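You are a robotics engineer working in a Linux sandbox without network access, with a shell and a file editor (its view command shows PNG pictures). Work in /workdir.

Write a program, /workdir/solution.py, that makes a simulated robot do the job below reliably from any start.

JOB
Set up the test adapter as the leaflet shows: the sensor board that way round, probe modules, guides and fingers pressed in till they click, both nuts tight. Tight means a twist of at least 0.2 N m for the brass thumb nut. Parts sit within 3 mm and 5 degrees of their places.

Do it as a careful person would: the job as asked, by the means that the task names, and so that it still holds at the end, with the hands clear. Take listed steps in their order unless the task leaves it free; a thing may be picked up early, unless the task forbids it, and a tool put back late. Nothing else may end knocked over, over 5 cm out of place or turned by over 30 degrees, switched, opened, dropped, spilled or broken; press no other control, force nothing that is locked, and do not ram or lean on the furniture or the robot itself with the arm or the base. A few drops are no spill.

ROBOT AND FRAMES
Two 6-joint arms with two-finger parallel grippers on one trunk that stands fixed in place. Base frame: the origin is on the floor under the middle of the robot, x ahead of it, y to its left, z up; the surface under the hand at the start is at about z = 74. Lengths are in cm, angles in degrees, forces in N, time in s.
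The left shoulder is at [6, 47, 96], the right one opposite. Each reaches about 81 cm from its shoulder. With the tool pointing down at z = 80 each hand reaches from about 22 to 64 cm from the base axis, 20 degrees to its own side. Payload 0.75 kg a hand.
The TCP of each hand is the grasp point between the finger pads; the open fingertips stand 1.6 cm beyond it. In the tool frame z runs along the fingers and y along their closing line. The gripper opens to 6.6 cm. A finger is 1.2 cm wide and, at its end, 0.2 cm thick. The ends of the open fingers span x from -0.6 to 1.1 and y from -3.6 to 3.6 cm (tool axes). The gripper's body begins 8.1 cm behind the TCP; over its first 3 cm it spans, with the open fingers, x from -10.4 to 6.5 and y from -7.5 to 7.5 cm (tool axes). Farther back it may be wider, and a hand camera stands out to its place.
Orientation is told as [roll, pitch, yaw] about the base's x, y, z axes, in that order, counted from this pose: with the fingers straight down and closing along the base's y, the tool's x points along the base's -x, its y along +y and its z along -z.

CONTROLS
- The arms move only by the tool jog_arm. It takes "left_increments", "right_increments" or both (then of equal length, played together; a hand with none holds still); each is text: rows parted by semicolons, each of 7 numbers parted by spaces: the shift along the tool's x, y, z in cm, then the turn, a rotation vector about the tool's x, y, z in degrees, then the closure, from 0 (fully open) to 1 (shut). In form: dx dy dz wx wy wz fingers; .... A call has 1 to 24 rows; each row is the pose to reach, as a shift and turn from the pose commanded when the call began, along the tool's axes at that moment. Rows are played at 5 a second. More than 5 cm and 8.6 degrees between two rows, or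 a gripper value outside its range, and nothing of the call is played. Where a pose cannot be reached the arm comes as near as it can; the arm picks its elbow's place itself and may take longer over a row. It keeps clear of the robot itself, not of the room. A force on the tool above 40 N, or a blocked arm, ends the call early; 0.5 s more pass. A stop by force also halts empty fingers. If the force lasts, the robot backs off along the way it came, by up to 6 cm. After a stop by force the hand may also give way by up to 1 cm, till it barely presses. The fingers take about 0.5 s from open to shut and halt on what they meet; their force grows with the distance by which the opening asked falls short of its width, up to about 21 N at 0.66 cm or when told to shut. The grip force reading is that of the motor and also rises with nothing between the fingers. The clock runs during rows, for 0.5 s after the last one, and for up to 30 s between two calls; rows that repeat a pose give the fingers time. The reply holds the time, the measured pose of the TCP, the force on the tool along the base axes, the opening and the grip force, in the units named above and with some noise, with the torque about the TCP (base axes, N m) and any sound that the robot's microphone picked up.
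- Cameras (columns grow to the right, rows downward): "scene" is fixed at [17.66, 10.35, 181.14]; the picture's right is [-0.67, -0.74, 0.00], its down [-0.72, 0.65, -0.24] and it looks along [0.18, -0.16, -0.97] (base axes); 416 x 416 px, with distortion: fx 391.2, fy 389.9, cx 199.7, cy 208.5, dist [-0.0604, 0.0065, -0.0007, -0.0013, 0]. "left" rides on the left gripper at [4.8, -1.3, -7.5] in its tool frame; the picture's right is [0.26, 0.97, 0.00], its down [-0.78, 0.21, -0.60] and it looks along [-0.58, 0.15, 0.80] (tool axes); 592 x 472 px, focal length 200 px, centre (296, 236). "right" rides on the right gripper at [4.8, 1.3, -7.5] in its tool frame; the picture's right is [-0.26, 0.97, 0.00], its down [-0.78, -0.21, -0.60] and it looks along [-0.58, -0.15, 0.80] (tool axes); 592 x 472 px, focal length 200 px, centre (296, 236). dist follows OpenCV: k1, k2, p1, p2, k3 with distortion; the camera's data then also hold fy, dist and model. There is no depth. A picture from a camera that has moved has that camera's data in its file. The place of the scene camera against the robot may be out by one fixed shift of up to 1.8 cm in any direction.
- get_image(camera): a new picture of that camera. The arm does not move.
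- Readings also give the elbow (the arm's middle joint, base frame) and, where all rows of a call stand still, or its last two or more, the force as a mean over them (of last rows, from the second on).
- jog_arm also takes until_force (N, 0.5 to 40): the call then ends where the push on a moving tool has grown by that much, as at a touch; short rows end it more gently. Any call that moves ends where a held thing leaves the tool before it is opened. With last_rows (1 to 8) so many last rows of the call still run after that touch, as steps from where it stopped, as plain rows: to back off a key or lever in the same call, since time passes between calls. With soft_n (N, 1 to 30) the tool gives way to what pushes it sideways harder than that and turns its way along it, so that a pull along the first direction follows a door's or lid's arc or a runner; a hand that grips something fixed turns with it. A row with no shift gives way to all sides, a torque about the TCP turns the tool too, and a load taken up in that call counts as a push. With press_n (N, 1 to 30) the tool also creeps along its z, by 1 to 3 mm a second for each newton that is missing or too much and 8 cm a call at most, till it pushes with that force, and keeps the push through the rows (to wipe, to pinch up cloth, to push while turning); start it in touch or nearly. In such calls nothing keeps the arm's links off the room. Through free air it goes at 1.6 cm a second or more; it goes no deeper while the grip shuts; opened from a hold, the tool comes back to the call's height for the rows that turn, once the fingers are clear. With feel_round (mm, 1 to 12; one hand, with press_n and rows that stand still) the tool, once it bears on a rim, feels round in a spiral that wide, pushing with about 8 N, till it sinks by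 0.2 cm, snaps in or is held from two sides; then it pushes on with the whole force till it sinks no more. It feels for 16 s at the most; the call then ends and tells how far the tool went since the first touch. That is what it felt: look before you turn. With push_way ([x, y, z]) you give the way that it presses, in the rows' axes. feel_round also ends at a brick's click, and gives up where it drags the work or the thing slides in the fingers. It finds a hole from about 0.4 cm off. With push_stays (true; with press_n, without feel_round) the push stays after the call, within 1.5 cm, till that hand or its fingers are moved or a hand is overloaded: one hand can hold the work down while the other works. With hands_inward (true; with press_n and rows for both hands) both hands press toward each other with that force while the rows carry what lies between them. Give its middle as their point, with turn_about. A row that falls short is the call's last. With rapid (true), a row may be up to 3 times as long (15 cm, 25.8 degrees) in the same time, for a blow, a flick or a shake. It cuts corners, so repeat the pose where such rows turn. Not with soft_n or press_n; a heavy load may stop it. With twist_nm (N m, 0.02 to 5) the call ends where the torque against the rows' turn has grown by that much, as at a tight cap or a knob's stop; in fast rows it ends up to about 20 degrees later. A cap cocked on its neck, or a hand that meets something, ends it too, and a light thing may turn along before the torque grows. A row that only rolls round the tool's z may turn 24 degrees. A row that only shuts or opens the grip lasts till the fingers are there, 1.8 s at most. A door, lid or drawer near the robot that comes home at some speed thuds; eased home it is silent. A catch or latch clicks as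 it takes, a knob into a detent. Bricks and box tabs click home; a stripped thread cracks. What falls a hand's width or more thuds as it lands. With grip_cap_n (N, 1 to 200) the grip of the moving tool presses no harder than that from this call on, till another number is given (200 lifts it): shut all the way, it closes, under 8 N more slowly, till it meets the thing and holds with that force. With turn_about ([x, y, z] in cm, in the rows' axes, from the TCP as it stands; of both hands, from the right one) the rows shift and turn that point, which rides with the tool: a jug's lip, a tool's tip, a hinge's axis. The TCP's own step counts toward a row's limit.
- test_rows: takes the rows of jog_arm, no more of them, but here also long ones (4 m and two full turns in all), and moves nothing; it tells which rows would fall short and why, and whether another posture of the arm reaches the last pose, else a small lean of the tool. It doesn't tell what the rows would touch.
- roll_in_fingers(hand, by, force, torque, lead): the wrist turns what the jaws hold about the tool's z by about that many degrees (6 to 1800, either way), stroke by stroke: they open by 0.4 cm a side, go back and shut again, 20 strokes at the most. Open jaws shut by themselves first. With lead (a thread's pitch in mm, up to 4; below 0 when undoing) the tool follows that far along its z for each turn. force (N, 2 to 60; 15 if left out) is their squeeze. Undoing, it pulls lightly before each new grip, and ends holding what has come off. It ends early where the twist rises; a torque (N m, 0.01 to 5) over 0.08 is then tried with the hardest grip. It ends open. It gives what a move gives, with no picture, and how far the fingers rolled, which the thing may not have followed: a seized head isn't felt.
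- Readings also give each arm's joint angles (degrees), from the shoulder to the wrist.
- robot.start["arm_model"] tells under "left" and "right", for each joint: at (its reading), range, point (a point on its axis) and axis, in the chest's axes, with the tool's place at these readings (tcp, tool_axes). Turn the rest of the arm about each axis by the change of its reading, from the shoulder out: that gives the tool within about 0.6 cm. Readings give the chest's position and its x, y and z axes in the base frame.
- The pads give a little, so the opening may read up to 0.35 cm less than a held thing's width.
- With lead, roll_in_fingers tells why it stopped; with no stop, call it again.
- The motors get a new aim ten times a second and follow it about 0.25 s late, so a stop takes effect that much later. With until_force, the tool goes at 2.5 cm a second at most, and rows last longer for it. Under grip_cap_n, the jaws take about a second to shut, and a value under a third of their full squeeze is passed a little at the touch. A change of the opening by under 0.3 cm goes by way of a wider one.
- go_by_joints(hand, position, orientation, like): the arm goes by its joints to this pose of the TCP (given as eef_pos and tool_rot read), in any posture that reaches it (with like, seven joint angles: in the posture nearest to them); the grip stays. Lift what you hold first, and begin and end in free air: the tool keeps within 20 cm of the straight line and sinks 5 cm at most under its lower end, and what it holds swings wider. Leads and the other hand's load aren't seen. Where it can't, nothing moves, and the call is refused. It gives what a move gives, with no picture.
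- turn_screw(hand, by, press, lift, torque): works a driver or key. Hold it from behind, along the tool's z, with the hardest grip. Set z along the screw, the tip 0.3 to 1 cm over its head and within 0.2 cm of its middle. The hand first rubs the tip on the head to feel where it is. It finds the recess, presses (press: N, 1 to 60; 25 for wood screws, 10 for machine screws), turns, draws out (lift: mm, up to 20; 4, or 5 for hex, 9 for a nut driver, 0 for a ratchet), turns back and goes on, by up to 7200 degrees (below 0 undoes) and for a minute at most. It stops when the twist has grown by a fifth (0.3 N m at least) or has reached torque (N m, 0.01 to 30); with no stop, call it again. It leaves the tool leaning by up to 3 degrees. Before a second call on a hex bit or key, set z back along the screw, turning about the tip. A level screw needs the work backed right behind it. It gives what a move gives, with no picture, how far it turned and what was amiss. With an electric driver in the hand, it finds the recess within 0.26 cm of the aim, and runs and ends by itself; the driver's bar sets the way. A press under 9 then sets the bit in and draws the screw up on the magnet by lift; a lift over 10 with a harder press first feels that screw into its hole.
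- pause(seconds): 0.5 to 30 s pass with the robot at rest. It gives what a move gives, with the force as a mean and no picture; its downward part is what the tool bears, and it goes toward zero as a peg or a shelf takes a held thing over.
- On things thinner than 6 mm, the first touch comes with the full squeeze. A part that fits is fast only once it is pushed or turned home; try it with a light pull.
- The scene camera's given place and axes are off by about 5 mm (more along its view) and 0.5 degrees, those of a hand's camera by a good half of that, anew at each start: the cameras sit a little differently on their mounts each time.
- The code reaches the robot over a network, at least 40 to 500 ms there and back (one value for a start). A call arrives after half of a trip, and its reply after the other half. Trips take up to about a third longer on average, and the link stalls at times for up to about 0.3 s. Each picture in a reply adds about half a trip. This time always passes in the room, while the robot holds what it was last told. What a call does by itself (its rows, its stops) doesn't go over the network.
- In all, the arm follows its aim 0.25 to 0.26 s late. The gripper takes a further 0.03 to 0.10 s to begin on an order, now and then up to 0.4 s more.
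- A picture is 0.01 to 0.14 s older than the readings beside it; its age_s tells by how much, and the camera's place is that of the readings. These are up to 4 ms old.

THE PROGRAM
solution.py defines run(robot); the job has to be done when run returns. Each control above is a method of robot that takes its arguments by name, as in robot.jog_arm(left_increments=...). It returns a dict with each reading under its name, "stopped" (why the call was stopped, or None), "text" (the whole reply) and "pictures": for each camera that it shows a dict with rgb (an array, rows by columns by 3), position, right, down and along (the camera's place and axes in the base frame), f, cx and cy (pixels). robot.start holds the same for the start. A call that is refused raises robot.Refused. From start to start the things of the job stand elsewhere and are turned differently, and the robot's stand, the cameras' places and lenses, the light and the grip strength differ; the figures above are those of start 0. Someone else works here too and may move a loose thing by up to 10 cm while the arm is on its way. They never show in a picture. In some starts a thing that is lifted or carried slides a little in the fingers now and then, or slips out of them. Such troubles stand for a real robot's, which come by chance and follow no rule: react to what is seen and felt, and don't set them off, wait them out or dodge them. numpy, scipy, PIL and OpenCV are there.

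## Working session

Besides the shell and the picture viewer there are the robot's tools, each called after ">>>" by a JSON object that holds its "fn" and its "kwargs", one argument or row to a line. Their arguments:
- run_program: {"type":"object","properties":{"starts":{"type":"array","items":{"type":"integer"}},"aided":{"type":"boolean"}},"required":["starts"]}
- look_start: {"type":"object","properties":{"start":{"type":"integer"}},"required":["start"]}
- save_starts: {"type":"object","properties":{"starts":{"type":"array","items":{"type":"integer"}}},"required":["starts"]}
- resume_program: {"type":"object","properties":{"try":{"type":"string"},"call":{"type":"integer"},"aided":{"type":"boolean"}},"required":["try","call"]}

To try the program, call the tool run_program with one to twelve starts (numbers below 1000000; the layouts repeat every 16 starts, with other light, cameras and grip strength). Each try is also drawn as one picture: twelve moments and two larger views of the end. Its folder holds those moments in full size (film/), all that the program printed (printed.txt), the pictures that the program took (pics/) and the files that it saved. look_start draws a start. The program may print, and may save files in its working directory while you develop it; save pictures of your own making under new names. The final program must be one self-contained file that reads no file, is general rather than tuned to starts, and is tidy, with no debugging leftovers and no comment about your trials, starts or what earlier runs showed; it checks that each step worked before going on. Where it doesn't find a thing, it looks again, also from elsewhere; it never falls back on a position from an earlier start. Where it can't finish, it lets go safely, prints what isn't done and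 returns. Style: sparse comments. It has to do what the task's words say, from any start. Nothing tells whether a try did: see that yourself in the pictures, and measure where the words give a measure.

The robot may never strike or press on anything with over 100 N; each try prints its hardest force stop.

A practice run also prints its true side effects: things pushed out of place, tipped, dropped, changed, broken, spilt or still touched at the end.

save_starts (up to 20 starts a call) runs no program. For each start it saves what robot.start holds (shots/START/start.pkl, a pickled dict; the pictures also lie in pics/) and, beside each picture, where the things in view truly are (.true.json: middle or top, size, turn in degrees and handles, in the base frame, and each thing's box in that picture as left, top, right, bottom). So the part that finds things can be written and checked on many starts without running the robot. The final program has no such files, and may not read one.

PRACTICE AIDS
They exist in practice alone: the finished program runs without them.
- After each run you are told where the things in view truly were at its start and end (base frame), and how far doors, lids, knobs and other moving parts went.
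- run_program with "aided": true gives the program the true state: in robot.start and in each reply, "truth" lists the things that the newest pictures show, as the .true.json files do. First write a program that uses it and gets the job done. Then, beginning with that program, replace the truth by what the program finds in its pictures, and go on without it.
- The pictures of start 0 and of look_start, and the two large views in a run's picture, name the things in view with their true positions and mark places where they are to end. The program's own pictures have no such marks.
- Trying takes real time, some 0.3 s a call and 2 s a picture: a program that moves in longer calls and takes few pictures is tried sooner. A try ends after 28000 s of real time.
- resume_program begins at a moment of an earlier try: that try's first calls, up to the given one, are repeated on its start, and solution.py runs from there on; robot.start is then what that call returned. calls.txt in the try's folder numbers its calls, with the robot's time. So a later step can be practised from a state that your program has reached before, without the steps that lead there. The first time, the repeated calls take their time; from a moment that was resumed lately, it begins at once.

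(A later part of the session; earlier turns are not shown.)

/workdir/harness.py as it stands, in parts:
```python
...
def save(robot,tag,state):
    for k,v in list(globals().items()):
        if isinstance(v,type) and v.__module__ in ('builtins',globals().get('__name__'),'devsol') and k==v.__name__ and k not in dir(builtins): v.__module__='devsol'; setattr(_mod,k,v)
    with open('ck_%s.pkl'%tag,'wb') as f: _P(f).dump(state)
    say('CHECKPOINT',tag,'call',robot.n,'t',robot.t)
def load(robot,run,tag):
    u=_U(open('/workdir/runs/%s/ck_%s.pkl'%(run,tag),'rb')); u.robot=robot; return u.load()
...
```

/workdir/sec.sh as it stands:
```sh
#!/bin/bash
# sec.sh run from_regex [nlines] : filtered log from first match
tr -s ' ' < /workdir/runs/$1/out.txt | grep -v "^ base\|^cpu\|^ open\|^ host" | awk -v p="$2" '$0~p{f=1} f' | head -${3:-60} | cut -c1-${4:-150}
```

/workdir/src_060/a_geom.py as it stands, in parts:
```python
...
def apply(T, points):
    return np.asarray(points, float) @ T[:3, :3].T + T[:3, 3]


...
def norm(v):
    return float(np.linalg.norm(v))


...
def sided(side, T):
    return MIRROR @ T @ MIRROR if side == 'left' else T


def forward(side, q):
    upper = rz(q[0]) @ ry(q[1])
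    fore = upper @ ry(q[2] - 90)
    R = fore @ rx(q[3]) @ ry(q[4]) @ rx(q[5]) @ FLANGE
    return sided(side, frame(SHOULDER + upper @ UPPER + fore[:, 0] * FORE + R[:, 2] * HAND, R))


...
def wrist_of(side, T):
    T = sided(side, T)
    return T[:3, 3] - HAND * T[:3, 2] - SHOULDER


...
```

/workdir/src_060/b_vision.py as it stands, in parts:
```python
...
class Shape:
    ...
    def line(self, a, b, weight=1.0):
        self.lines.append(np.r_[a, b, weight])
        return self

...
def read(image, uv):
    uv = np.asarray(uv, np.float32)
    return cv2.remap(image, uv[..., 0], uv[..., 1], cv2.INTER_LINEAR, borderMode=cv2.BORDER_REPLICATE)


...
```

```bash
cd /workdir; python3 - <<'E'
import cv2,numpy as np
ims=[cv2.resize(cv2.imread('runs/061_start415/s/%03d_spot.jpg'%k),None,fx=.62,fy=.62,interpolation=cv2.INTER_AREA) for k in (105,109,110,115)]
cv2.imwrite('v/a.png',np.vstack([np.hstack(ims[:2]),np.hstack(ims[2:])]))
E
cat src/b_wcolour.py; cat spotlib.py; cat t70.py; sed -n 1,60p src/d_parts.py
```

```text
# ----------------------------------------------------- colour-based vision
# Colours are told against the green mat, which takes out the light and the camera's cast.

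HUES = {'red': (-6, 0.35), 'brown': (-43, 0.25), 'orange': (-42, 0.6), 'yellow': (-79, 0.38), 'green': (-149, 0.48),
        'blue': (117, 0.26)}


def step_up(value, low, high):
    return np.clip((value - low) / (high - low), 0, 1)


def shade(view, colour):
    """How much each pixel looks like that colour."""
    if not hasattr(view, 'tones'):
        log = np.log(view.image + 8)
        some = log[::4, ::4].reshape(-1, 3)
        green = (some[:, 1] > some[:, 0] + 0.12) & (some[:, 1] > some[:, 2] - 0.02) & (some[:, 1] > 3.9)
        log -= np.median(some[green], 0) if green.sum() > 50 else np.log([112, 145, 122]).astype(np.float32)
        view.tones, view.shades = (log[..., 0] - log[..., 1], log[..., 2] - log[..., 1], log.mean(2)), {}
    if colour not in view.shades:
        red, blue, light = view.tones
        depth = np.hypot(red - 0.23, blue - 0.14)
        if colour in HUES:
            hue, least = HUES[colour]
            off = wrap(np.degrees(np.arctan2(blue - 0.14, red - 0.23)) - hue)
            match = step_up(depth, 0.7 * least, 1.2 * least) * step_up(np.abs(off), 30, 15)
        elif colour == 'mat':
            match = step_up(np.hypot(red, blue), 0.17, 0.1) * step_up(light, -0.9, -0.65)
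        elif colour == 'black':
            match = step_up(light, -0.3, -0.6) * step_up(depth, 0.3, 0.18)
        elif colour == 'white':
            match = step_up(light, 0.0, 0.25) * step_up(depth, 0.21, 0.13)
        else:
            match = step_up(light, -0.75, -0.5) * step_up(depth, 0.21, 0.13)
        view.shades[colour] = np.where(view.free > 0, match, 0.3).astype(np.float32)
    return view.shades[colour]


def tint(view, colour, points):
    """The mean likeness to a colour at the points (last but one axis)."""
    uv = view.project(points)
    flat = uv.reshape(-1, uv.shape[-2], 2)
    found = [read(shade(view, colour), part) for part in np.array_split(flat, len(flat) // 30000 + 1)]
    return np.vstack(found).mean(1).reshape(uv.shape[:-2])


def patch(centre, size, z, count=(3, 3)):
    xs, ys = (c + s * ((np.arange(n) + 0.5) / n - 0.5) for c, s, n in zip(centre, size, count))
    return corners(xs, ys, (z,))


def rim(centre, size, z, count=16):
    turn = (np.arange(count) + 0.5) * 2 * np.pi / count
    way = np.c_[np.cos(turn), np.sin(turn)]
    return np.c_[centre + way / np.abs(way).max(1)[:, None] * size / 2, np.full(count, z)]


def likeness(view, spots, places, turn):
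    """How well a pattern of coloured spots, turned like that, fits at each of the places."""
    total = 0.0
    for colour, points, weight in spots:
        found = tint(view, colour, places[:, None] + points @ turn.T)
        total = total + (weight * found if weight > 0 else -weight * (1 - found))
    return total / sum(abs(weight) for _, _, weight in spots)


def hunt(view, spots, area, z, yaws, count=1):
    """The poses in an area (middle, half size) at which a pattern fits best, with their scores."""
    colour, points, _ = spots[0]
    size = np.ptp(points[:, :2], axis=0).max()
    pitch = float(np.clip(size / 7, 0.35, 1.2))
    places = corners(*(np.arange(c - h, c + h + 1e-6, pitch) for c, h in zip(*area)), (z,))
    star = np.vstack([points[::3] @ rz(angle).T for angle in (0, 60, 120)])
    places = places[tint(view, colour, places[:, None] + star) > 0.2]
    if not len(places):
        return []
    scores = np.array([likeness(view, spots, places, rz(yaw)) for yaw in yaws])
    found, around = [], corners((-1, 0, 1), (-1, 0, 1), (0,))
    while len(found) < count and scores.max() > 0.35:
        i, k = np.unravel_index(scores.argmax(), scores.shape)
        place, yaw, turn = places[k], yaws[i], np.ptp(yaws[:2]) / 2
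        for scale in (0.6, 0.4, 0.25, 0.15):
            near, turns = place + around * pitch * scale, yaw + turn * scale * np.array([0, -2, 2])
            tried = np.array([likeness(view, spots, near, rz(a)) for a in turns])
            i, k = np.unravel_index(tried.argmax(), tried.shape)
            place, yaw = near[k], turns[i]
        found.append((float(tried.max()), frame(place, rz(yaw))))
        scores[:, np.linalg.norm(places - place, axis=1) < max(1.6, size / 2)] = 0
    return found


def solids(shape):
    """The corners of each solid of a shape."""
    circle = np.array([rz(angle)[:2, 0] for angle in range(0, 360, 30)])
    return [corners(*box.T) for box in shape.boxes] + [
        np.vstack([np.c_[(x, y) + r * circle, np.full(12, z)] for z in (z0, z1)]) for x, y, z0, z1, r in shape.drums]


def cover(view, paint, pose, reach):
    """Slides a thing's painted outline over the picture, by up to reach; returns the best match and the pose there.

    The paint lists the solids with their colours; a solid without one may look like anything.
    """
    height = apply(inv(pose), view.pose[:3, 3])[2]
    uv = view.project(pose[:3, 3] + np.eye(3) * [1, 1, 0])
    per_cm = (uv[:2] - uv[2]).T
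    rim_px, reach_px = (int(cm * np.linalg.norm(per_cm, 2)) + 1 for cm in (0.5, reach))
    outlines = [view.project(apply(pose, points)) for _, points in paint]
    low = np.vstack(outlines).min(0).astype(int) - rim_px
    size = np.vstack(outlines).max(0).astype(int) + rim_px + 2 - low
    if size.max() > 400:
        return 0.0, pose
    labels, colours = np.zeros(size[::-1], np.uint8), list(dict.fromkeys(colour for colour, _ in paint))
    for k in sorted(range(len(paint)), key=lambda k: -abs(paint[k][1][:, 2].mean() - height)):
        hull = cv2.convexHull(np.rint((outlines[k] - low) * 8).astype(np.int32))
        cv2.fillConvexPoly(labels, hull, 1 + colours.index(paint[k][0]), shift=3)
    around = cv2.dilate(labels, cv2.getStructuringElement(cv2.MORPH_ELLIPSE, (2 * rim_px + 1,) * 2)) > 0
    window = np.dstack(np.meshgrid(*(np.arange(a - reach_px, a + n + reach_px) for a, n in zip(low, size))))
    vague, total = labels == 1 + (colours + [None]).index(None), 0.0
    for k, colour in enumerate(colours):
        if colour:
            template = np.where(labels == k + 1, 1.0, -0.7 * (around & ~vague)).astype(np.float32)
            total = total + cv2.matchTemplate(read(shade(view, colour), window), template, cv2.TM_CCORR)
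    _, best, _, at = cv2.minMaxLoc(total)
    step = np.linalg.solve(per_cm, np.subtract(at, reach_px))
    return best / max(((labels > 0) & ~vague).sum(), 1), shifted(pose, np.r_[step, 0])
exec(open('/workdir/dev.py').read())
_say=print
def dbg(*a): pass
def truth(*a): pass
_L={}
def case(run,k,tag):
    """job from a checkpoint, arm and view of snap k"""
    if run not in _L: _L.clear(); _L[run]=replay.readlog(run)
    L=_L[run]; job,seats=load(None,run,tag)
    im=cv2.resize(cv2.imread(glob.glob('/workdir/runs/%s/s/%03d_*'%(run,k))[0]),None,fx=.5,fy=.5,interpolation=cv2.INTER_AREA)[::4,::4,::-1].astype(int)
    n=min((n for n,x in enumerate(L) if x[0]=='get_image' and x[1]['camera']!='scene'),key=lambda n:np.abs(L[n][2]['pictures'][L[n][1]['camera']]['rgb'][::4,::4,:3]-im).mean())
    r=next(L[m][2] for m in range(n,0,-1) if 'right_width' in L[m][2])
    for a in job.arms: a.take(r)
    arm=job.arms[L[n][1]['camera']=='right']
    v=job.scene; v.light=cv2.GaussianBlur((v.rgb.astype(np.float32) / 255) ** 2.2, (0, 0), 0.6)
    job.things=[t for t in job.things if t.kind is not LEAFLET or t.pose[2,2]<.95]
    return job,seats,arm,arm.view_of(L[n][2]['pictures'][arm.side])
def snap(*a): pass
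exec(open('/workdir/spotlib.py').read())
import re
def cases(run,line,limit=8):
    L=open('/workdir/runs/%s/out.txt'%run).read().split('\n')
    tag=[l.split()[1] for l in L[:line] if l.startswith('CHECKPOINT')][-1]; out=[]
    for l in L[line+3:]:
        if l.startswith('grip') or 'DROP' in l: break
        m=re.match(r'\s+spot (\S+) (?:\((\d), array\(\[(.*?)\]\)\) )?#(\d+)(.*)',l)
        if m: out.append((int(m.group(4)),float(m.group(1)),m.group(3) and np.array(eval('['+m.group(3)+']')),m.group(5)))
    return tag,out[:limit]
for a in sys.argv[1:]:
    run,line,*lim=a.split(':'); tag,ks=cases(run,int(line),*map(int,lim)); print('==',run,tag,ks[0][3])
    for k,old,p,tr in ks:
        job,seats,arm,v=case(run,k,tag); seat=seats[int(tag[1:])+1]
        th=max([t for t in job.every(seat.kind) if not t.done],key=lambda t:t.pose[1,3]*np.sign(seat.pose[1,3]+.1)); th.astray=True
        eye=v.pose[:3,3]; d=rot(v.pose[:3,0]*0)@v.pose[:3,2]; d=unit(d+0.25*arm.pose[:3,2]); at=eye+d*(74-eye[2])/d[2]
        area=(at[:2],(14,14)); t0=time.time()
        merit,rest,pose=job.spot(arm,v,th.kind,th.kind.rests,job.supports(th.kind,area))
        T=[np.array(eval(t)) for t in re.findall(r'\[.*?\]',tr)] or [np.zeros(3)]
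        c=apply(pose,skin(th.kind.shape).mean(0)) if rest else np.zeros(3)
        print(' #%d old %.2f d%.1f | new %.2f r%s d%.1f'%(k,old,min(norm(t-p) for t in T) if p is not None else -1,merit,rest and th.kind.rests.index(rest),min(norm(t-c) for t in T)),c,'%.1fs'%(time.time()-t0))


# ----------------------------------------------------------------- the parts
# Each frame has x across the thing, y along it to the left, and z = 0 at the face it rests on.

STUD, STUD_TOP = 9.5, 8.4
SHORT, PLATE, TALL, BRIDGE = 1.8, 0.8, 3.0, 1.0


def base_shape():
    shape = Shape().box((0, 0), (8.97, 22.92), -2.2, 0, foot=0, sides=0.4)
    for k in range(6):
        shape.rect((0, (2.5 - k) * 1.9), (2.01, 1.23), 0, 0.7)
    for i in (-1, 1):
        shape.drum((0, i * STUD), 0.395, 0, 6.5, top=0, foot=0.5).drum((0, i * STUD), 0.36, 6.5, STUD_TOP, foot=0)
        shape.box((0, i * 12.57), (2.38, 2.2), -2.2, -1.7, foot=0, sides=0)
    return shape


def module_shape():
    shape = Shape().box((0, 0), (2.59, 1.49), 0, 1.39, top=0.5).box((0, 0), (1.8, 1.0), -0.67, 0, top=0)
    return shape.solid((0, 0), (1.6, 0.6), 1.39, 2.5)


def guide_shape():
    shape = Shape().solid((0, 0), (3.2, 1.2), 0, 1.06).solid((0, 0), (3.2, 0.46), 0, 1.6)
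    shape.box((0, 0), (2.0, 0.6), -0.6, 0, top=0)
    outline = [(-0.6, 0), (-0.6, 1.06), (-0.23, 1.6), (0.23, 1.6), (0.6, 1.06), (0.6, 0)]
    for k, (y, z) in enumerate(outline):
        shape.line((-1.6, y, z), (1.6, y, z), 1.0 if z < 0.5 else 0.6)
        for x in (-1.6, 1.6):
            shape.line((x, y, z), (x, *outline[k - 1]))
    return shape


def sleeve_shape(height):
    return Shape().drum((0, 0), 0.88, 0, height).ring((0, 0), 0.455, height, 0.6)


def nut_shape():
    shape = Shape().drum((0, 0), 1.25, 0.4, 1.4).drum((0, 0), 0.75, 0, 0.4, top=0, sides=0.4, foot=0.4)
    return shape.ring((0, 0), 0.42, 1.4, 0.6).ring((0, 0), 0.42, 0, 0.6)


def carrier_shape():
    shape = Shape().box((0, 0), (5.57, 21.6), 0, PLATE, foot=0.6).rect((0, 0), (3.08, 11.58), PLATE)
    shape.boxes.clear()
    for i in (-1, 1):
        shape.solid((0, i * 8.28), (5.6, 5.04), 0, PLATE).solid((i * 2.17, 0), (1.26, 12.0), 0, PLATE)
        shape.rect((0, i * 6.83), (2.05, 0.7), PLATE).ring((0, i * STUD), 0.46, PLATE)
        shape.line((i * 2.81, -6.1, 1.25), (i * 2.81, 6.1, 1.25), 0.4).solid((i * 2.6, 0), (0.4, 12.3), PLATE, 1.2)
    return shape


def board_shape():
    shape = Shape().box((0, 0), (4.6, 12.4), 0, 0.16, foot=0.3, sides=0)
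    return shape.box((0, 0), (2.39, 3.0), 0.16, 1.56, foot=0.6).box((0, -5.42), (3.17, 0.79), 0.16, 1.16)


def bridge_shape():
```

View /workdir/v/a.png

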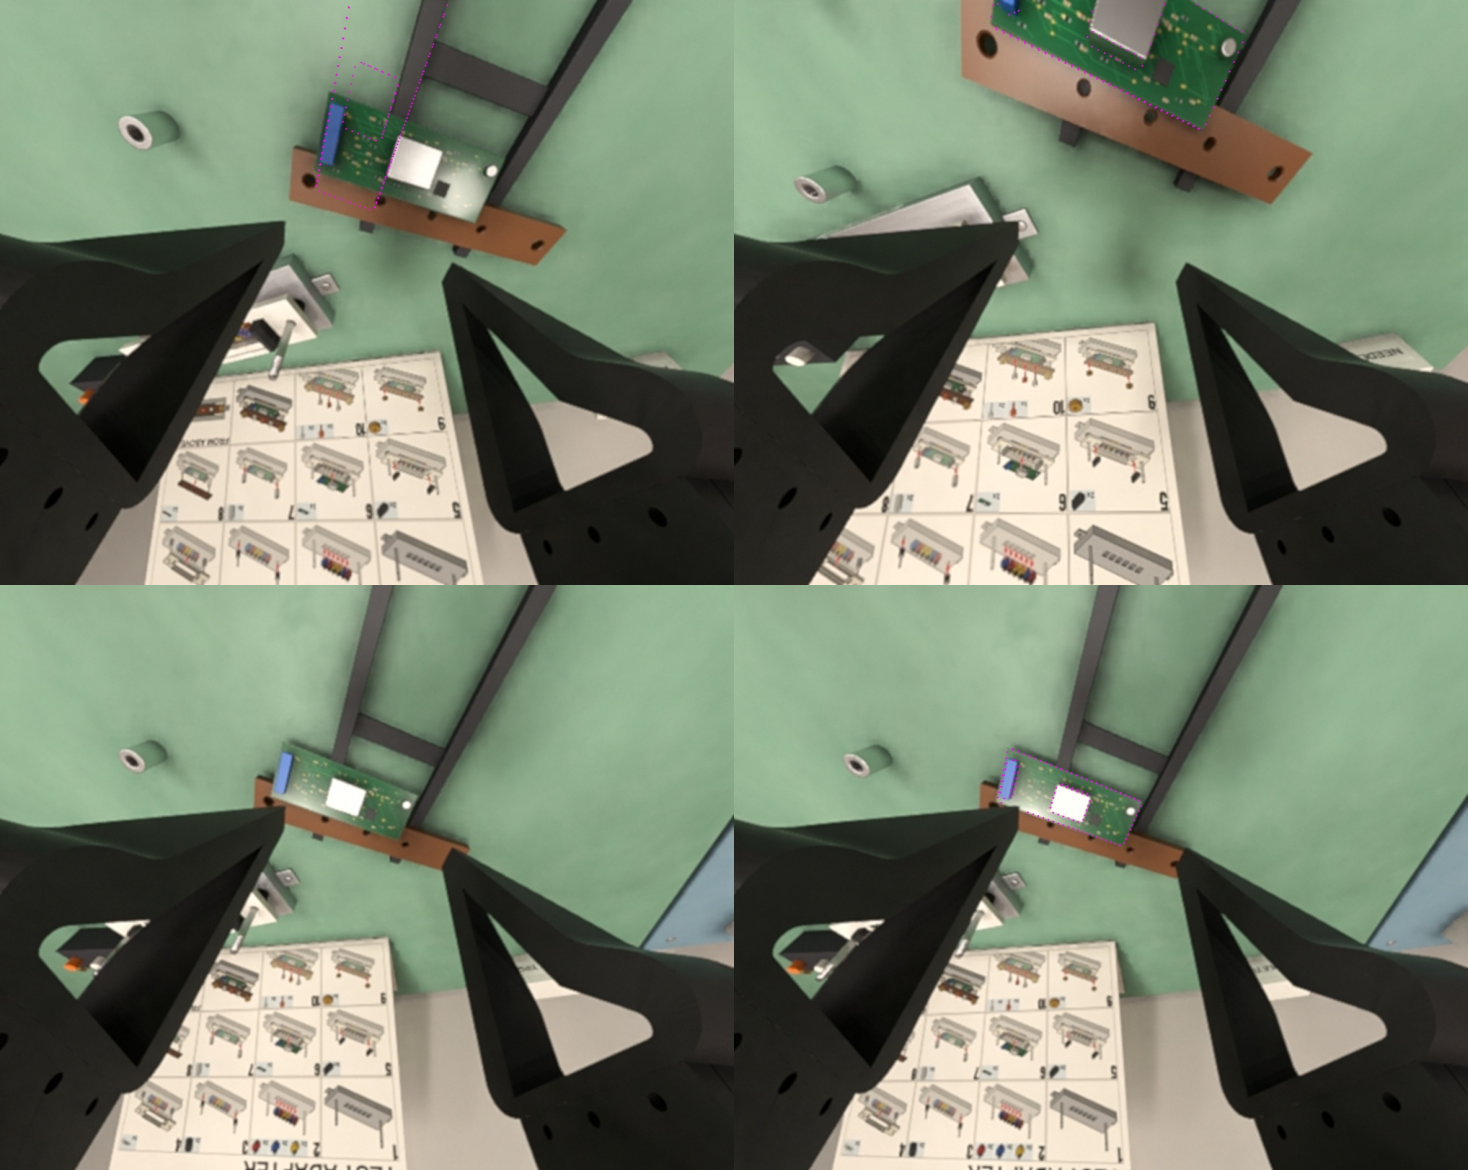

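```bash
cd /workdir; grep -h "out of reach" runs/061*/out.txt | cut -c1-250; ./sec.sh 061_start412 "===== red probe module .*attempt 1" 200 170 | grep -v cand | head -50;  ./sec.sh 061_start330 "attempt 1 call 177" 400 170 | grep -v cand | head -70
```

```text
   << 188 jog_arm None right hand out of reach, approached as far as the arm can: row 10 (row 10: the arm would meet the robot's body; short by 0.6 cm and 1.0 degrees)
   << 193 jog_arm None right hand out of reach, approached as far as the arm can: row 4 (row 4: the arm would meet the robot's body; short by 0.9 cm and 1.0 degrees)
   << 62 jog_arm None right hand out of reach, approached as far as the arm can: row 3 (row 3: the arm would meet the robot's body; short by 0.5 cm and 0.0 degrees)
   << 64 jog_arm None right hand out of reach, approached as far as the arm can: row 2 (row 2: the arm would meet the robot's body; short by 0.9 cm and 0.0 degrees)
===== red probe module [0. 4.75 0. ] attempt 1 call 35
go right [ 34.23 -27.29 88.03] floor 81.0 least 1.00 wanted 0.90 33
 spot 0.00 #13 TRUE [24.4, -37.6, 74.7] y118 t90 [37.5, -29.2, 76.1] y-68 t0
go right [ 25.75 -27.54 88.03] floor 81.0 least 1.00 wanted 0.90 6
 spot 1.82 (1, array([ 24.09, -37.69, 74.74])) #14 TRUE [24.4, -37.6, 74.7] y118 t90 [37.5, -29.2, 76.1] y-68 t0
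plan red probe module direct inf
 staged 0 right 270 -36 0 [ 29. -15. 74.67] 150
go right [ 24.79 -38.58 79.81] floor 81.0 least 1.00 wanted 0.90 12
sight red probe module share 0.77 n 28 tint 1.00 [-0.24 0. -0.17 -0.12 0.7 0.17] #15
 hover [-0.07 0.01 1.74] slant -0.05 3.3
grip 2.50 of 2.60 [-0.32 0. -0.13 0.08 0.63 -0.07]
 held 0.73 0.83 n 36 [-0.02 0.01 -0.38 0. 4.55 0. ] 2.5 #16
go right [ 28.59 -15.74 78.76] floor 81.0 least 2.37 wanted 1.00 27
 held 0.87 0.87 n 34 [-0.02 0. -0.38 0. 2.6 0. ] 2.5 #17
 hover [0.13 0.1 0.87] slant 0.00 5.6
put [-0.1 -0.15 -0.06 -0.32 -0.06 -0.08] [-3.9, -4.7, 9.9]
 release 4.00 3.99
 << 62 jog_arm None right hand out of reach, approached as far as the arm can: row 3 (row 3: the arm would meet the robot's body; short by 0.5 cm and 0.0 degrees)
 << 64 jog_arm None right hand out of reach, approached as far as the arm can: row 2 (row 2: the arm would meet the robot's body; short by 0.9 cm and 0.0 degrees)
HALT the right hand fell short
===== red probe module [0. 4.75 0. ] attempt 2 call 64
plan red probe module direct 4.48 ('right', 64, 47)
go right [ 28.76 -15.07 82.21] floor 81.0 least 1.00 wanted 0.90 22
sight red probe module share 0.91 n 40 tint 1.00 [-0.01 -0.15 -0.02 -0.01 -0.02 0.8 ] #18
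 hover [-0.06 0.07 1.64] slant -0.05 3.7
grip 1.53 of 1.70 [ 0.21 0.14 0.33 0.15 -0.28 -0.12]
 held 0.83 0.83 n 46 [ 0.25 -0. 0.09 0.62 -0.69 0.58] 1.53 #19
go right [58.2 0.21 82.68] floor 81.0 least 2.03 wanted 1.00 21
 held 0.81 0.81 n 45 [ 0.26 -0. 0.09 0.8 -0.87 0.75] 1.53 #20
 hover [-0.09 -0.02 0.5 ] slant 0.10 2.4
 hover [-0.13 -0. 0.21] slant 0.10 3.4
 hover [ 0.01 -0.06 0.59] slant 0.10 3.3
land (0, 0) [ 0.11 0.09 -0.01] 2.6 [-0.03 0.15 0.11]
 push 4 0 [ 0.05 0.11 -0.29] 5.3
 held 0.82 0.82 n 35 [ 0.24 0. 0.1 0.76 -2.04 0.73] 1.53 #21
 seen [ 0.04 0.14 -0.27] lean 1.2
 bear 4 0 [ 0. 0.04 -0.03] [6.6, 5.7, 5.8]
 bear 7 0 [-0.04 -0.02 -0.16] [-7.4, -4.7, 11.6]
 bear 10 0 [-0.04 -0.04 -0.21] [-2.1, -0.3, 13.5]
 << 91 jog_arm None heard: snap
 bear 10 -5 [-0.08 -0.16 -0.44] [14.4, 11.0, 10.9]
 release 3.10 3.13
examine ['0.89', '0.91', '0.75', '0.71', '0.62', '0.67', '0.44', '0.50'] 17 tint 1.00 [-0.02 0.01 -0.01 1.03 -0.51 0.49] ['snap'] #22
CHECKPOINT s0 call 95 t 190.2
===== blue probe module [0. 2.85 0. ] attempt 0 call 95
plan blue probe module direct 4.54 ('right', 64, 43)
go right [ 39.21 -33.28 82.91] floor 81.0 least 1.00 wanted 0.90 39
sight blue probe module share 0.81 n 141 tint 0.90 [ 0.06 -0.05 -0.04 0.06 -0.01 0.58] #23
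 hover [0.21 0.13 1.93] slant 0.16 2.3
 hover [0.07 0.09 1.92] slant 0.16 1.6
===== red probe module [ 0. -2.85 0. ] attempt 1 call 177
go right [ 36.49 -35.09 87.99] floor 81.0 least 1.00 wanted 0.90 15
 spot 1.93 (1, array([ 29.68, -35.98, 74.74])) #45 TRUE [58.5, 0.5, 77.1] y91 t2 [30.4, -35.8, 74.7] y130 t90
go right [ 29.39 -38.29 83.99] floor 81.0 least 1.00 wanted 0.90 6
 spot 2.03 (1, array([ 29.79, -36. , 74.74])) #46 TRUE [58.5, 0.5, 77.1] y91 t2 [30.4, -35.8, 74.7] y130 t90
plan red probe module direct inf
 staged 0 right 270 -36 0 [ 42.2 -15. 74.67] 120
go right [ 29.03 -35.16 79.81] floor 81.0 least 1.00 wanted 0.90 17
 << 188 jog_arm None right hand out of reach, approached as far as the arm can: row 10 (row 10: the arm would meet the robot's body; short by 0.6 cm and 1.0 degrees)
HALT the right hand fell short
===== red probe module [ 0. -2.85 0. ] attempt 2 call 188
plan red probe module direct inf
 staged 0 right 270 -36 0 [ 42.2 -15. 74.67] 120
go right [ 29.03 -35.16 79.81] floor 0.0 least 1.00 wanted 0.90 4
 << 193 jog_arm None right hand out of reach, approached as far as the arm can: row 4 (row 4: the arm would meet the robot's body; short by 0.9 cm and 1.0 degrees)
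HALT the right hand fell short
===== red probe module [ 0. -2.85 0. ] attempt 3 call 193
HALT no grip gets at the red probe module
===== red probe module [ 0. -2.85 0. ] attempt 4 call 196
go right [ 28.01 -38.94 87.99] floor 81.0 least 1.00 wanted 0.90 12
 spot 1.85 (1, array([ 29.79, -35.97, 74.74])) #47 TRUE [58.5, 0.5, 77.1] y91 t2 [30.4, -35.8, 74.7] y130 t90
go right [ 29.5 -38.27 83.99] floor 0.0 least 1.00 wanted 0.90 5
 spot 1.84 (1, array([ 29.83, -36.03, 74.74])) #48 TRUE [58.5, 0.5, 77.1] y91 t2 [30.4, -35.8, 74.7] y130 t90
HALT no grip gets at the red probe module
===== red probe module [ 0. -2.85 0. ] attempt 5 call 204
go right [ 28.04 -38.97 87.99] floor 0.0 least 1.00 wanted 0.90 4
 spot 1.74 (2, array([ 28.98, -36.49, 75.27])) #49 TRUE [58.5, 0.5, 77.1] y91 t2 [30.4, -35.8, 74.7] y130 t90
go right [ 28.7 -38.77 83.99] floor 0.0 least 1.00 wanted 0.90 5
 spot 1.74 (1, array([ 29.82, -36.02, 74.74])) #50 TRUE [58.5, 0.5, 77.1] y91 t2 [30.4, -35.8, 74.7] y130 t90
HALT no grip gets at the red probe module
===== red probe module [ 0. -2.85 0. ] attempt 6 call 212
go right [ 28.03 -38.97 87.99] floor 0.0 least 1.00 wanted 0.90 4
 spot 1.71 (0, array([ 29.69, -36.18, 75.4 ])) #51 TRUE [58.5, 0.5, 77.1] y91 t2 [30.4, -35.8, 74.7] y130 t90
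go right [ 28.94 -37.95 83.99] floor 0.0 least 1.00 wanted 0.90 5
 spot 1.68 (0, array([ 29.69, -36.21, 75.41])) #52 TRUE [58.5, 0.5, 77.1] y91 t2 [30.4, -35.8, 74.7] y130 t90
salvage right 0 7 1.49
go right [ 29.94 -35.98 79.93] floor 0.0 least 1.00 wanted 0.90 7
 hover [ 0.09 -0.02 1.74] slant 0.10 4.9
grip 2.79 of 1.49 [ 0.22 0.14 0.44 0.34 -0.72 -0.06]
go right [ 38.42 -15. 78.86] floor 81.0 least 2.70 wanted 1.00 19
 hover [ 0.06 -0.06 0.78] slant 0.10 3.3
put [-0.09 0.06 -0.26 0.18 0.01 0.06] [-3.4, -2.4, 12.7]
 release 4.39 4.38
go right [ 36.66 -18.13 87.99] floor 81.0 least 1.00 wanted 0.90 15
 spot 1.95 (1, array([ 38.16, -15.38, 74.75])) #53 TRUE [58.5, 0.5, 77.1] y91 t2 [38.6, -15.0, 74.7] y-88 t90
go right [ 38.05 -18.04 83.99] floor 0.0 least 1.00 wanted 0.90 4
 spot 1.97 (1, array([ 38.17, -15.42, 74.74])) #54 TRUE [58.5, 0.5, 77.1] y91 t2 [38.6, -15.0, 74.7] y-88 t90
plan red probe module direct inf
 staged 0 right 270 -36 0 [ 46.6 -15. 74.67] 120
go right [ 38.14 -14.29 79.81] floor 81.0 least 1.00 wanted 0.90 15
sight red probe module share 0.74 n 30 tint 1.00 [ 0.03 -0. -0.05 -0.31 1.94 -0.17] #55
 hover [-0.01 0.03 1.8 ] slant 0.15 3.7
grip 2.51 of 2.60 [ 0.01 -0.12 -0.05 0.09 -0.22 -0.23]
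 held 0.74 0.89 n 32 [-0.03 0.01 -0.09 0.01 5.67 -0.01] 2.51 #56
go right [ 45.63 -15.57 78.88] floor 81.0 least 2.32 wanted 1.00 41
 held 0.85 0.85 n 30 [-0.03 0.01 -0.09 0.01 5.05 -0.01] 2.5 #57
 hover [-0.05 0.12 0.94] slant 0.00 5.3
put [-0.08 -0.13 -0.07 -0.31 0.51 -0.01] [-4.2, -3.9, 8.1]
 release 4.00 4.04
plan red probe module direct 2.03 ('right', 0, 31)
go right [ 46.77 -14.98 82.26] floor 81.0 least 1.00 wanted 0.90 36
sight red probe module share 0.86 n 30 tint 0.63 [ 0.07 -0.13 -0. -0.01 -0. -0.26] #58
 hover [-0.18 0.1 1.82] slant 0.09 2.7
 hover [-0.01 0.03 1.65] slant 0.09 2.5
grip 0.48 of 0.60 [-0.02 -0. 0. 0.28 0.12 0.03]
 held 0.80 0.80 n 33 [-0.03 -0.01 0.01 0.04 -0.05 0. ] 0.48 #59
go right [57.98 -7.56 82.48] floor 81.0 least 0.66 wanted 0.56 41
 held 0.78 0.78 n 33 [-0.04 0.01 0.01 0.01 0.99 0.02] 0.48 #60
 hover [-0.1 -0.12 0.33] slant 0.05 2.0
 hover [-0.08 -0.03 0.64] slant 0.05 2.9
```

```bash
cd /workdir; cat > t72.py <<'E'
import pickle,glob,re
exec(open('harness.py').read())
def calls(run):
    f=open('%s/log.pkl'%run,'rb')
    try:
        while True: yield pickle.load(f)
    except Exception as e: pass
rows=[]
for run in sorted(glob.glob('runs/06[01]*')):
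    if not os.path.exists(run+'/log.pkl'): continue
    for n,(name,kw,r) in enumerate(calls(run)):
        if name!='jog_arm' or 'text' not in r: continue
        side='right' if 'right_increments' in kw else 'left'
        q=np.delete(r[side+'_joint angles'],2)
        bad="robot's body" in r['text']
        if bad or q[2]>136: rows.append((run[5:],n,side,q,bad))
pickle.dump(rows,open('/tmp/body.pkl','wb'))
for run,n,side,q,bad in rows:
    T=sided(side,forward(side,q)); w=wrist_of('right',T); h=apply(T,HEELS)[0]
    if bad or q[2]>143: print(run,n,side[0],'BAD' if bad else '   ',q,'w',w,'%.1f %.1f'%(norm(w),norm(w[:2])),'heel',h-SHOULDER)
E
python3 t72.py | awk '!seen[$1 int($2/6) $4]++' | head -70
```

```text
060_start320 397 l     [ 25.5  12.  143.3  26.4 -16.  -15.3] w [22.2  10.59  0.85] 24.6 24.6 heel [34.74 13.47  3.35]
060_start320 402 l     [ 23.   21.8 143.8   8.6 -25.1  -1.6] w [22.21  9.43 -3.41] 24.4 24.1 heel [34.61 12.91 -0.97]
060_start320 408 l     [ 22.9   8.1 143.8  20.6 -11.9 -13.7] w [22.34  9.44  2.4 ] 24.4 24.3 heel [34.77 12.78  4.85]
060_start320 417 l     [ 22.3  21.6 143.6   6.  -24.3  -0.3] w [22.43  9.2  -3.3 ] 24.5 24.2 heel [34.79 12.86 -0.94]
060_start320 686 r     [ 25.8 -37.8 151.   -5.5  43.9  -2.8] w [12.51  6.05 15.54] 20.8 13.9 heel [23.8  12.54 14.15]
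060_start322 61 r     [ 18.9   8.  148.9 -46.9 -22.1  25.6] w [20.66  7.08  1.28] 21.9 21.8 heel [29.92 15.89  4.15]
060_start322 66 r     [ 19.1  18.9 148.5 -33.5 -30.2  10.5] w [20.69  7.16 -2.82] 22.1 21.9 heel [29.88 16.05  0.03]
060_start322 122 r BAD [ 50.1  25.7 146.2 -12.8 -44.9   3.2] w [14.5  17.34 -5.25] 23.2 22.6 heel [20.38 27.74  0.12]
060_start322 125 r     [ 49.9  16.1 146.9 -15.8 -36.4   6.7] w [14.69 17.45 -1.52] 22.9 22.8 heel [20.55 27.86  3.87]
060_start322 127 r     [ 50.   25.6 145.7 -12.8 -43.3   3.1] w [14.7  17.52 -5.17] 23.4 22.9 heel [20.63 28.01 -0.02]
060_start322 129 r BAD [ 50.   25.7 145.6 -12.5 -43.3   2.9] w [14.73 17.55 -5.2 ] 23.5 22.9 heel [20.68 28.03 -0.05]
060_start322 132 r     [ 50.   15.4 146.5 -14.6 -34.3   5.7] w [14.8  17.64 -1.17] 23.1 23.0 heel [20.75 28.1   4.02]
060_start322 134 r BAD [ 50.3  25.3 146.  -12.4 -43.7   3.1] w [14.53 17.5  -5.08] 23.3 22.7 heel [20.46 27.94  0.16]
060_start322 139 r     [ 50.1  26.1 145.7 -12.  -44.1   2.7] w [14.64 17.51 -5.37] 23.4 22.8 heel [20.62 27.93 -0.15]
060_start322 141 r BAD [ 50.1  26.2 145.7 -12.2 -44.2   2.8] w [14.63 17.5  -5.41] 23.4 22.8 heel [20.6  27.94 -0.19]
060_start322 144 r     [ 50.1  15.8 146.5 -14.4 -35.3   5.5] w [14.77 17.66 -1.33] 23.1 23.0 heel [20.66 28.08  3.99]
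060_start322 148 r BAD [ 49.9  26.3 145.9 -12.5 -44.9   2.8] w [14.62 17.37 -5.47] 23.4 22.7 heel [20.55 27.78 -0.16]
060_start322 151 r     [ 49.9  15.8 146.9 -15.  -36.1   5.6] w [14.7  17.46 -1.4 ] 22.9 22.8 heel [20.51 27.88  4.  ]
060_start323 67 r     [ 15.3  25.4 144.8 -55.2 -48.9   7.3] w [22.53  6.16 -5.02] 23.9 23.4 heel [27.14 16.97  0.78]
060_start323 72 r     [ 36.   19.3 144.8  -3.3 -31.4  -1.4] w [19.22 13.96 -2.51] 23.9 23.8 heel [28.62 22.07  1.67]
060_start324 59 r     [ 28.    8.1 147.7 -17.8 -19.7  11.4] w [19.8  10.53  1.5 ] 22.5 22.4 heel [30.07 17.95  4.82]
060_start324 61 r     [ 28.   10.4 146.4 -16.8 -20.6  10.1] w [20.39 10.84  0.86] 23.1 23.1 heel [30.64 18.3   4.18]
060_start324 66 r     [ 27.7  18.5 147.6 -12.5 -29.7   5.1] w [19.81 10.4  -2.56] 22.5 22.4 heel [30.06 17.85  0.77]
060_start324 308 r     [-13.8  13.7 143.7  67.9  38.2  38.9] w [23.71 -5.82  0.04] 24.4 24.4 heel [ 21.34 -11.04 -11.74]
060_start324 310 r     [-14.1  15.4 143.9  70.7  38.   35.1] w [23.58 -5.92 -0.72] 24.3 24.3 heel [ 21.32 -11.06 -12.56]
060_start324 311 r     [-14.5  19.3 143.7  75.7  36.9  28.6] w [23.53 -6.09 -2.34] 24.4 24.3 heel [ 21.33 -11.23 -14.19]
060_start324 312 r     [-14.2  15.3 144.   70.6  37.9  34.9] w [23.52 -5.95 -0.7 ] 24.3 24.3 heel [ 21.29 -11.13 -12.53]
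060_start324 313 r     [-14.5  19.1 143.7  74.8  37.   29.5] w [23.54 -6.09 -2.26] 24.4 24.3 heel [ 21.28 -11.24 -14.09]
060_start325 63 r     [ 22.7  10.  145.2 -28.3 -18.9  19.3] w [21.82  9.13  1.28] 23.7 23.7 heel [32.38 16.24  4.37]
060_start325 66 r     [ 22.7  15.4 144.4 -22.8 -23.2  13. ] w [22.2   9.29 -0.81] 24.1 24.1 heel [32.71 16.46  2.32]
060_start326 127 r     [ 33.9  25.6 146.5 -34.3 -47.4   8.3] w [18.64 12.52 -5.23] 23.1 22.5 heel [24.2  22.98  0.38]
060_start326 132 r     [ 33.7  33.5 144.6 -31.3 -52.9   4.4] w [18.73 12.49 -8.25] 24.0 22.5 heel [24.42 22.83 -2.55]
060_start328 62 r     [ 10.6   8.5 147.7 -49.7 -24.7  23.2] w [22.05  4.13  1.34] 22.5 22.4 heel [31.6  12.42  4.75]
060_start328 66 r     [ 10.4  18.8 147.2 -36.3 -31.6   8. ] w [22.19  4.07 -2.63] 22.7 22.6 heel [31.79 12.34  0.73]
060_start328 458 r     [ 13.2   6.7 144.5  -4.3  -9.5  -1.7] w [23.24  5.45  2.81] 24.0 23.9 heel [35.47  9.62  4.98]
060_start328 462 r     [ 12.1  10.6 149.8  -6.  -29.7  -0.4] w [20.96  4.49  0.13] 21.4 21.4 heel [32.57  8.46  4.73]
060_start328 494 r     [ 13.2   6.6 144.7  -3.6  -9.8  -2.1] w [23.14  5.43  2.8 ] 23.9 23.8 heel [35.39  9.53  5.02]
060_start328 498 r     [ 12.2  10.5 149.8  -4.9 -29.6  -1. ] w [20.95  4.53  0.17] 21.4 21.4 heel [32.59  8.4   4.77]
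060_start328 618 r     [ 40.3  25.4 143.1 -21.5 -43.4   1.2] w [18.48 15.67 -4.85] 24.7 24.2 heel [23.99 26.14  0.79]
060_start329 80 r     [ 32.1  26.2 146.3 -24.9 -49.6   5.5] w [19.06 11.96 -5.45] 23.2 22.5 heel [26.04 21.22  0.66]
060_start329 84 r     [ 31.7  33.5 144.9 -22.6 -55.6   1.4] w [19.03 11.75 -8.26] 23.8 22.4 heel [25.92 20.98 -2.02]
060_start329 122 r     [ 30.7   7.9 148.1   9.9 -20.9  -1.4] w [19.11 11.35  1.49] 22.3 22.2 heel [30.81 16.02  5.1 ]
060_start329 126 r     [ 30.9  10.2 146.7   9.9 -21.2  -1.8] w [19.69 11.78  0.88] 23.0 22.9 heel [31.37 16.59  4.36]
060_start329 458 r     [ 13.2  -5.2 143.7   5.2  35.1  -1.9] w [22.48  5.27  7.95] 24.4 23.1 heel [34.32  7.9   3.  ]
060_start329 464 r     [ 12.6  -5.5 144.1   5.6  35.3  -2.9] w [22.34  4.99  7.93] 24.2 22.9 heel [34.15  7.65  2.92]
060_start329 608 r     [ 12.9  17.9 145.4 -23.8 -37.4  11.3] w [22.91  5.25 -2.02] 23.6 23.5 heel [33.46 10.84  3.38]
060_start329 612 r     [ 13.6  19.5 145.4 -21.3 -38.7   9.3] w [22.79  5.51 -2.67] 23.6 23.4 heel [33.36 11.07  2.72]
060_start330 168 r     [ 21.7   7.3 145.7 -27.6 -15.5  19.4] w [21.68  8.63  2.27] 23.4 23.3 heel [32.55 15.36  5.14]
060_start330 174 r     [ 21.3  17.  146.3 -18.1 -25.5   8.8] w [21.51  8.39 -1.79] 23.2 23.1 heel [32.34 15.14  1.17]
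060_start330 181 r     [ 21.7   5.5 146.3 -33.3 -14.4  24.8] w [21.35  8.5   2.85] 23.2 23.0 heel [32.16 15.36  5.64]
060_start330 189 r     [ 21.8  -0.3 150.4  49.9   2.4 -58.7] w [19.27  7.71  4.02] 21.1 20.8 heel [30.57 14.34  3.95]
060_start330 192 r     [ 21.6   5.1 150.4  78.4   1.8 -87.6] w [19.56  7.74  2.05] 21.1 21.0 heel [30.81 14.38  1.02]
060_start330 198 r     [ 21.5   5.1 150.4 -71.4  -6.2  62.8] w [19.58  7.71  2.05] 21.1 21.0 heel [30.71 14.61  1.69]
060_start330 520 r     [ 41.8  24.4 143.8 -24.5 -44.3   7.4] w [17.85 15.96 -4.51] 24.4 24.0 heel [23.54 26.22  1.35]
060_start330 522 r     [ 29.2 -35.4 159.5 -12.5  15.8   3.7] w [10.75  6.01 11.08] 16.6 12.3 heel [21.28 13.38 13.62]
060_start331 309 l     [ 13.5   8.3 150.  -15.7 -19.2  10.6] w [20.73  4.98  0.95] 21.3 21.3 heel [32.79  9.32  3.64]
060_start331 312 l     [ 15.8  14.4 150.5  -5.1 -25.4   3.7] w [20.25  5.73 -1.39] 21.1 21.0 heel [32.47  9.63  1.29]
060_start331 318 l     [ 15.6  19.9 149.9  -4.  -30.1   2.5] w [20.35  5.68 -3.34] 21.4 21.1 heel [32.59  9.53 -0.7 ]
060_start333 103 r     [ 33.3  14.3 144.1  -6.  -25.7   3.5] w [20.25 13.3  -0.29] 24.2 24.2 heel [30.25 20.67  3.88]
060_start333 108 r     [ 32.9  18.3 143.7  -5.  -29.    2.4] w [20.44 13.22 -1.92] 24.4 24.3 heel [30.51 20.53  2.2 ]
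060_start333 176 r     [ 19.4   5.4 148.7 -42.4 -15.5  27.7] w [20.61  7.26  2.32] 22.0 21.9 heel [30.98 14.94  4.6 ]
060_start333 180 r     [ 18.8  16.  148.9 -27.6 -24.9  11.2] w [20.65  7.03 -1.77] 21.9 21.8 heel [30.97 14.75  0.56]
061_start322 74 r     [ 19.1   7.9 148.6 -47.  -21.8  25.4] w [20.77  7.19  1.38] 22.0 22.0 heel [29.96 16.08  4.27]
061_start322 78 r     [ 18.9  18.6 148.4 -33.7 -30.   10.8] w [20.78  7.11 -2.7 ] 22.1 22.0 heel [30.   15.96  0.19]
061_start330 168 r     [ 20.7   7.1 145.7 -33.8 -16.   24. ] w [21.82  8.25  2.35] 23.4 23.3 heel [32.56 15.18  5.24]
061_start330 174 r     [ 20.2   9.2 146.1 -29.1 -18.7  18.9] w [21.78  8.01  1.41] 23.3 23.2 heel [32.53 14.88  4.43]
061_start330 180 r     [ 20.4   5.4 145.8 -41.2 -15.2  31. ] w [21.75  8.09  3.02] 23.4 23.2 heel [32.41 15.14  5.9 ]
061_start330 186 r     [ 21.3  -4.7 143.8  -1.3  33.2  -2.6] w [21.54  8.4   7.71] 24.4 23.1 heel [32.68 13.45  3.02]
061_start330 188 r BAD [ 54.8  10.7 142.7 -55.3  43.2 -31.7] w [14.33 20.31  1.55] 24.9 24.9 heel [ 10.79  25.31 -10.04]
061_start330 193 r BAD [ 54.8  11.8 141.6 -54.3  43.8 -33. ] w [14.64 20.75  1.32] 25.4 25.4 heel [ 10.98  25.58 -10.29]
```

```bash
cd /workdir; cat > t72.py <<'E'
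import pickle,glob,re
exec(open('harness.py').read())
def calls(run):
    f=open('%s/log.pkl'%run,'rb')
    try:
        while True: yield pickle.load(f)
    except Exception as e: pass
rows=[]
for run in sorted(glob.glob('runs/0[56]*')):
    if not os.path.exists(run+'/log.pkl'): continue
    for n,(name,kw,r) in enumerate(calls(run)):
        if name!='jog_arm' or 'text' not in r: continue
        side='right' if 'right_increments' in kw else 'left'
        q=np.delete(r[side+'_joint angles'],2)
        T=sided(side,forward(side,q)); rows.append(np.r_["robot's body" in r['text'],apply(T,HEELS).ravel(),q])
R=np.array(rows); np.save('/tmp/body.npy',R)
im=np.full((700,1400,3),255,np.uint8)
for k in (0,1):
    for g in range(0,40,5): cv2.line(im,(700*k,690-g*18),(700*k+690,690-g*18),(200,200,200)); cv2.putText(im,str(g),(700*k,688-g*18),0,.4,(0,0,0))
    for g in range(0,70,10): cv2.line(im,(700*k+g*10+30,0),(700*k+g*10+30,700),(200,200,200)); cv2.putText(im,str(-g),(700*k+g*10+32,12),0,.4,(0,0,0))
    for r in R[np.argsort(R[:,0])]:
        x,y,z=r[1+3*k:4+3*k]
        if x<38 and -66<y<3: cv2.circle(im,(int(700*k+30-y*10),int(690-x*18)),4 if r[0] else 2,(0,0,255) if r[0] else (255,0,0) if z<100 else (0,160,0),-1)
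cv2.imwrite('v/a.png',im); print(R[R[:,0]>0])
E
python3 t72.py
```

```text
[[  1.    26.38 -19.26  96.12  20.5  -29.66  90.75  50.1   25.7  146.2  -12.8  -44.9    3.2 ]
 [  1.    26.68 -18.97  95.95  20.73 -29.45  90.8   50.    25.7  145.6  -12.5  -43.3    2.9 ]
 [  1.    26.46 -19.06  96.16  20.53 -29.5   90.92  50.3   25.3  146.   -12.4  -43.7    3.1 ]
 [  1.    26.6  -19.06  95.81  20.63 -29.5   90.59  50.1   26.2  145.7  -12.2  -44.2    2.8 ]
 [  1.    26.55 -19.22  95.84  20.62 -29.63  90.53  49.9   26.3  145.9  -12.5  -44.9    2.8 ]
 [  1.    16.79 -21.69  85.96  20.33 -26.69  97.55  54.8   10.7  142.7  -55.3   43.2  -31.7 ]
 [  1.    16.98 -21.42  85.71  20.64 -26.25  97.32  54.8   11.8  141.6  -54.3   43.8  -33.  ]
 [  1.    25.96 -20.78  94.99  20.1  -30.6   88.59  49.3   31.2  146.9  -10.9  -56.     1.2 ]
 [  1.    25.97 -20.77  95.14  20.13 -30.57  88.71  49.3   30.9  146.9  -10.9  -55.9    1.2 ]]
```

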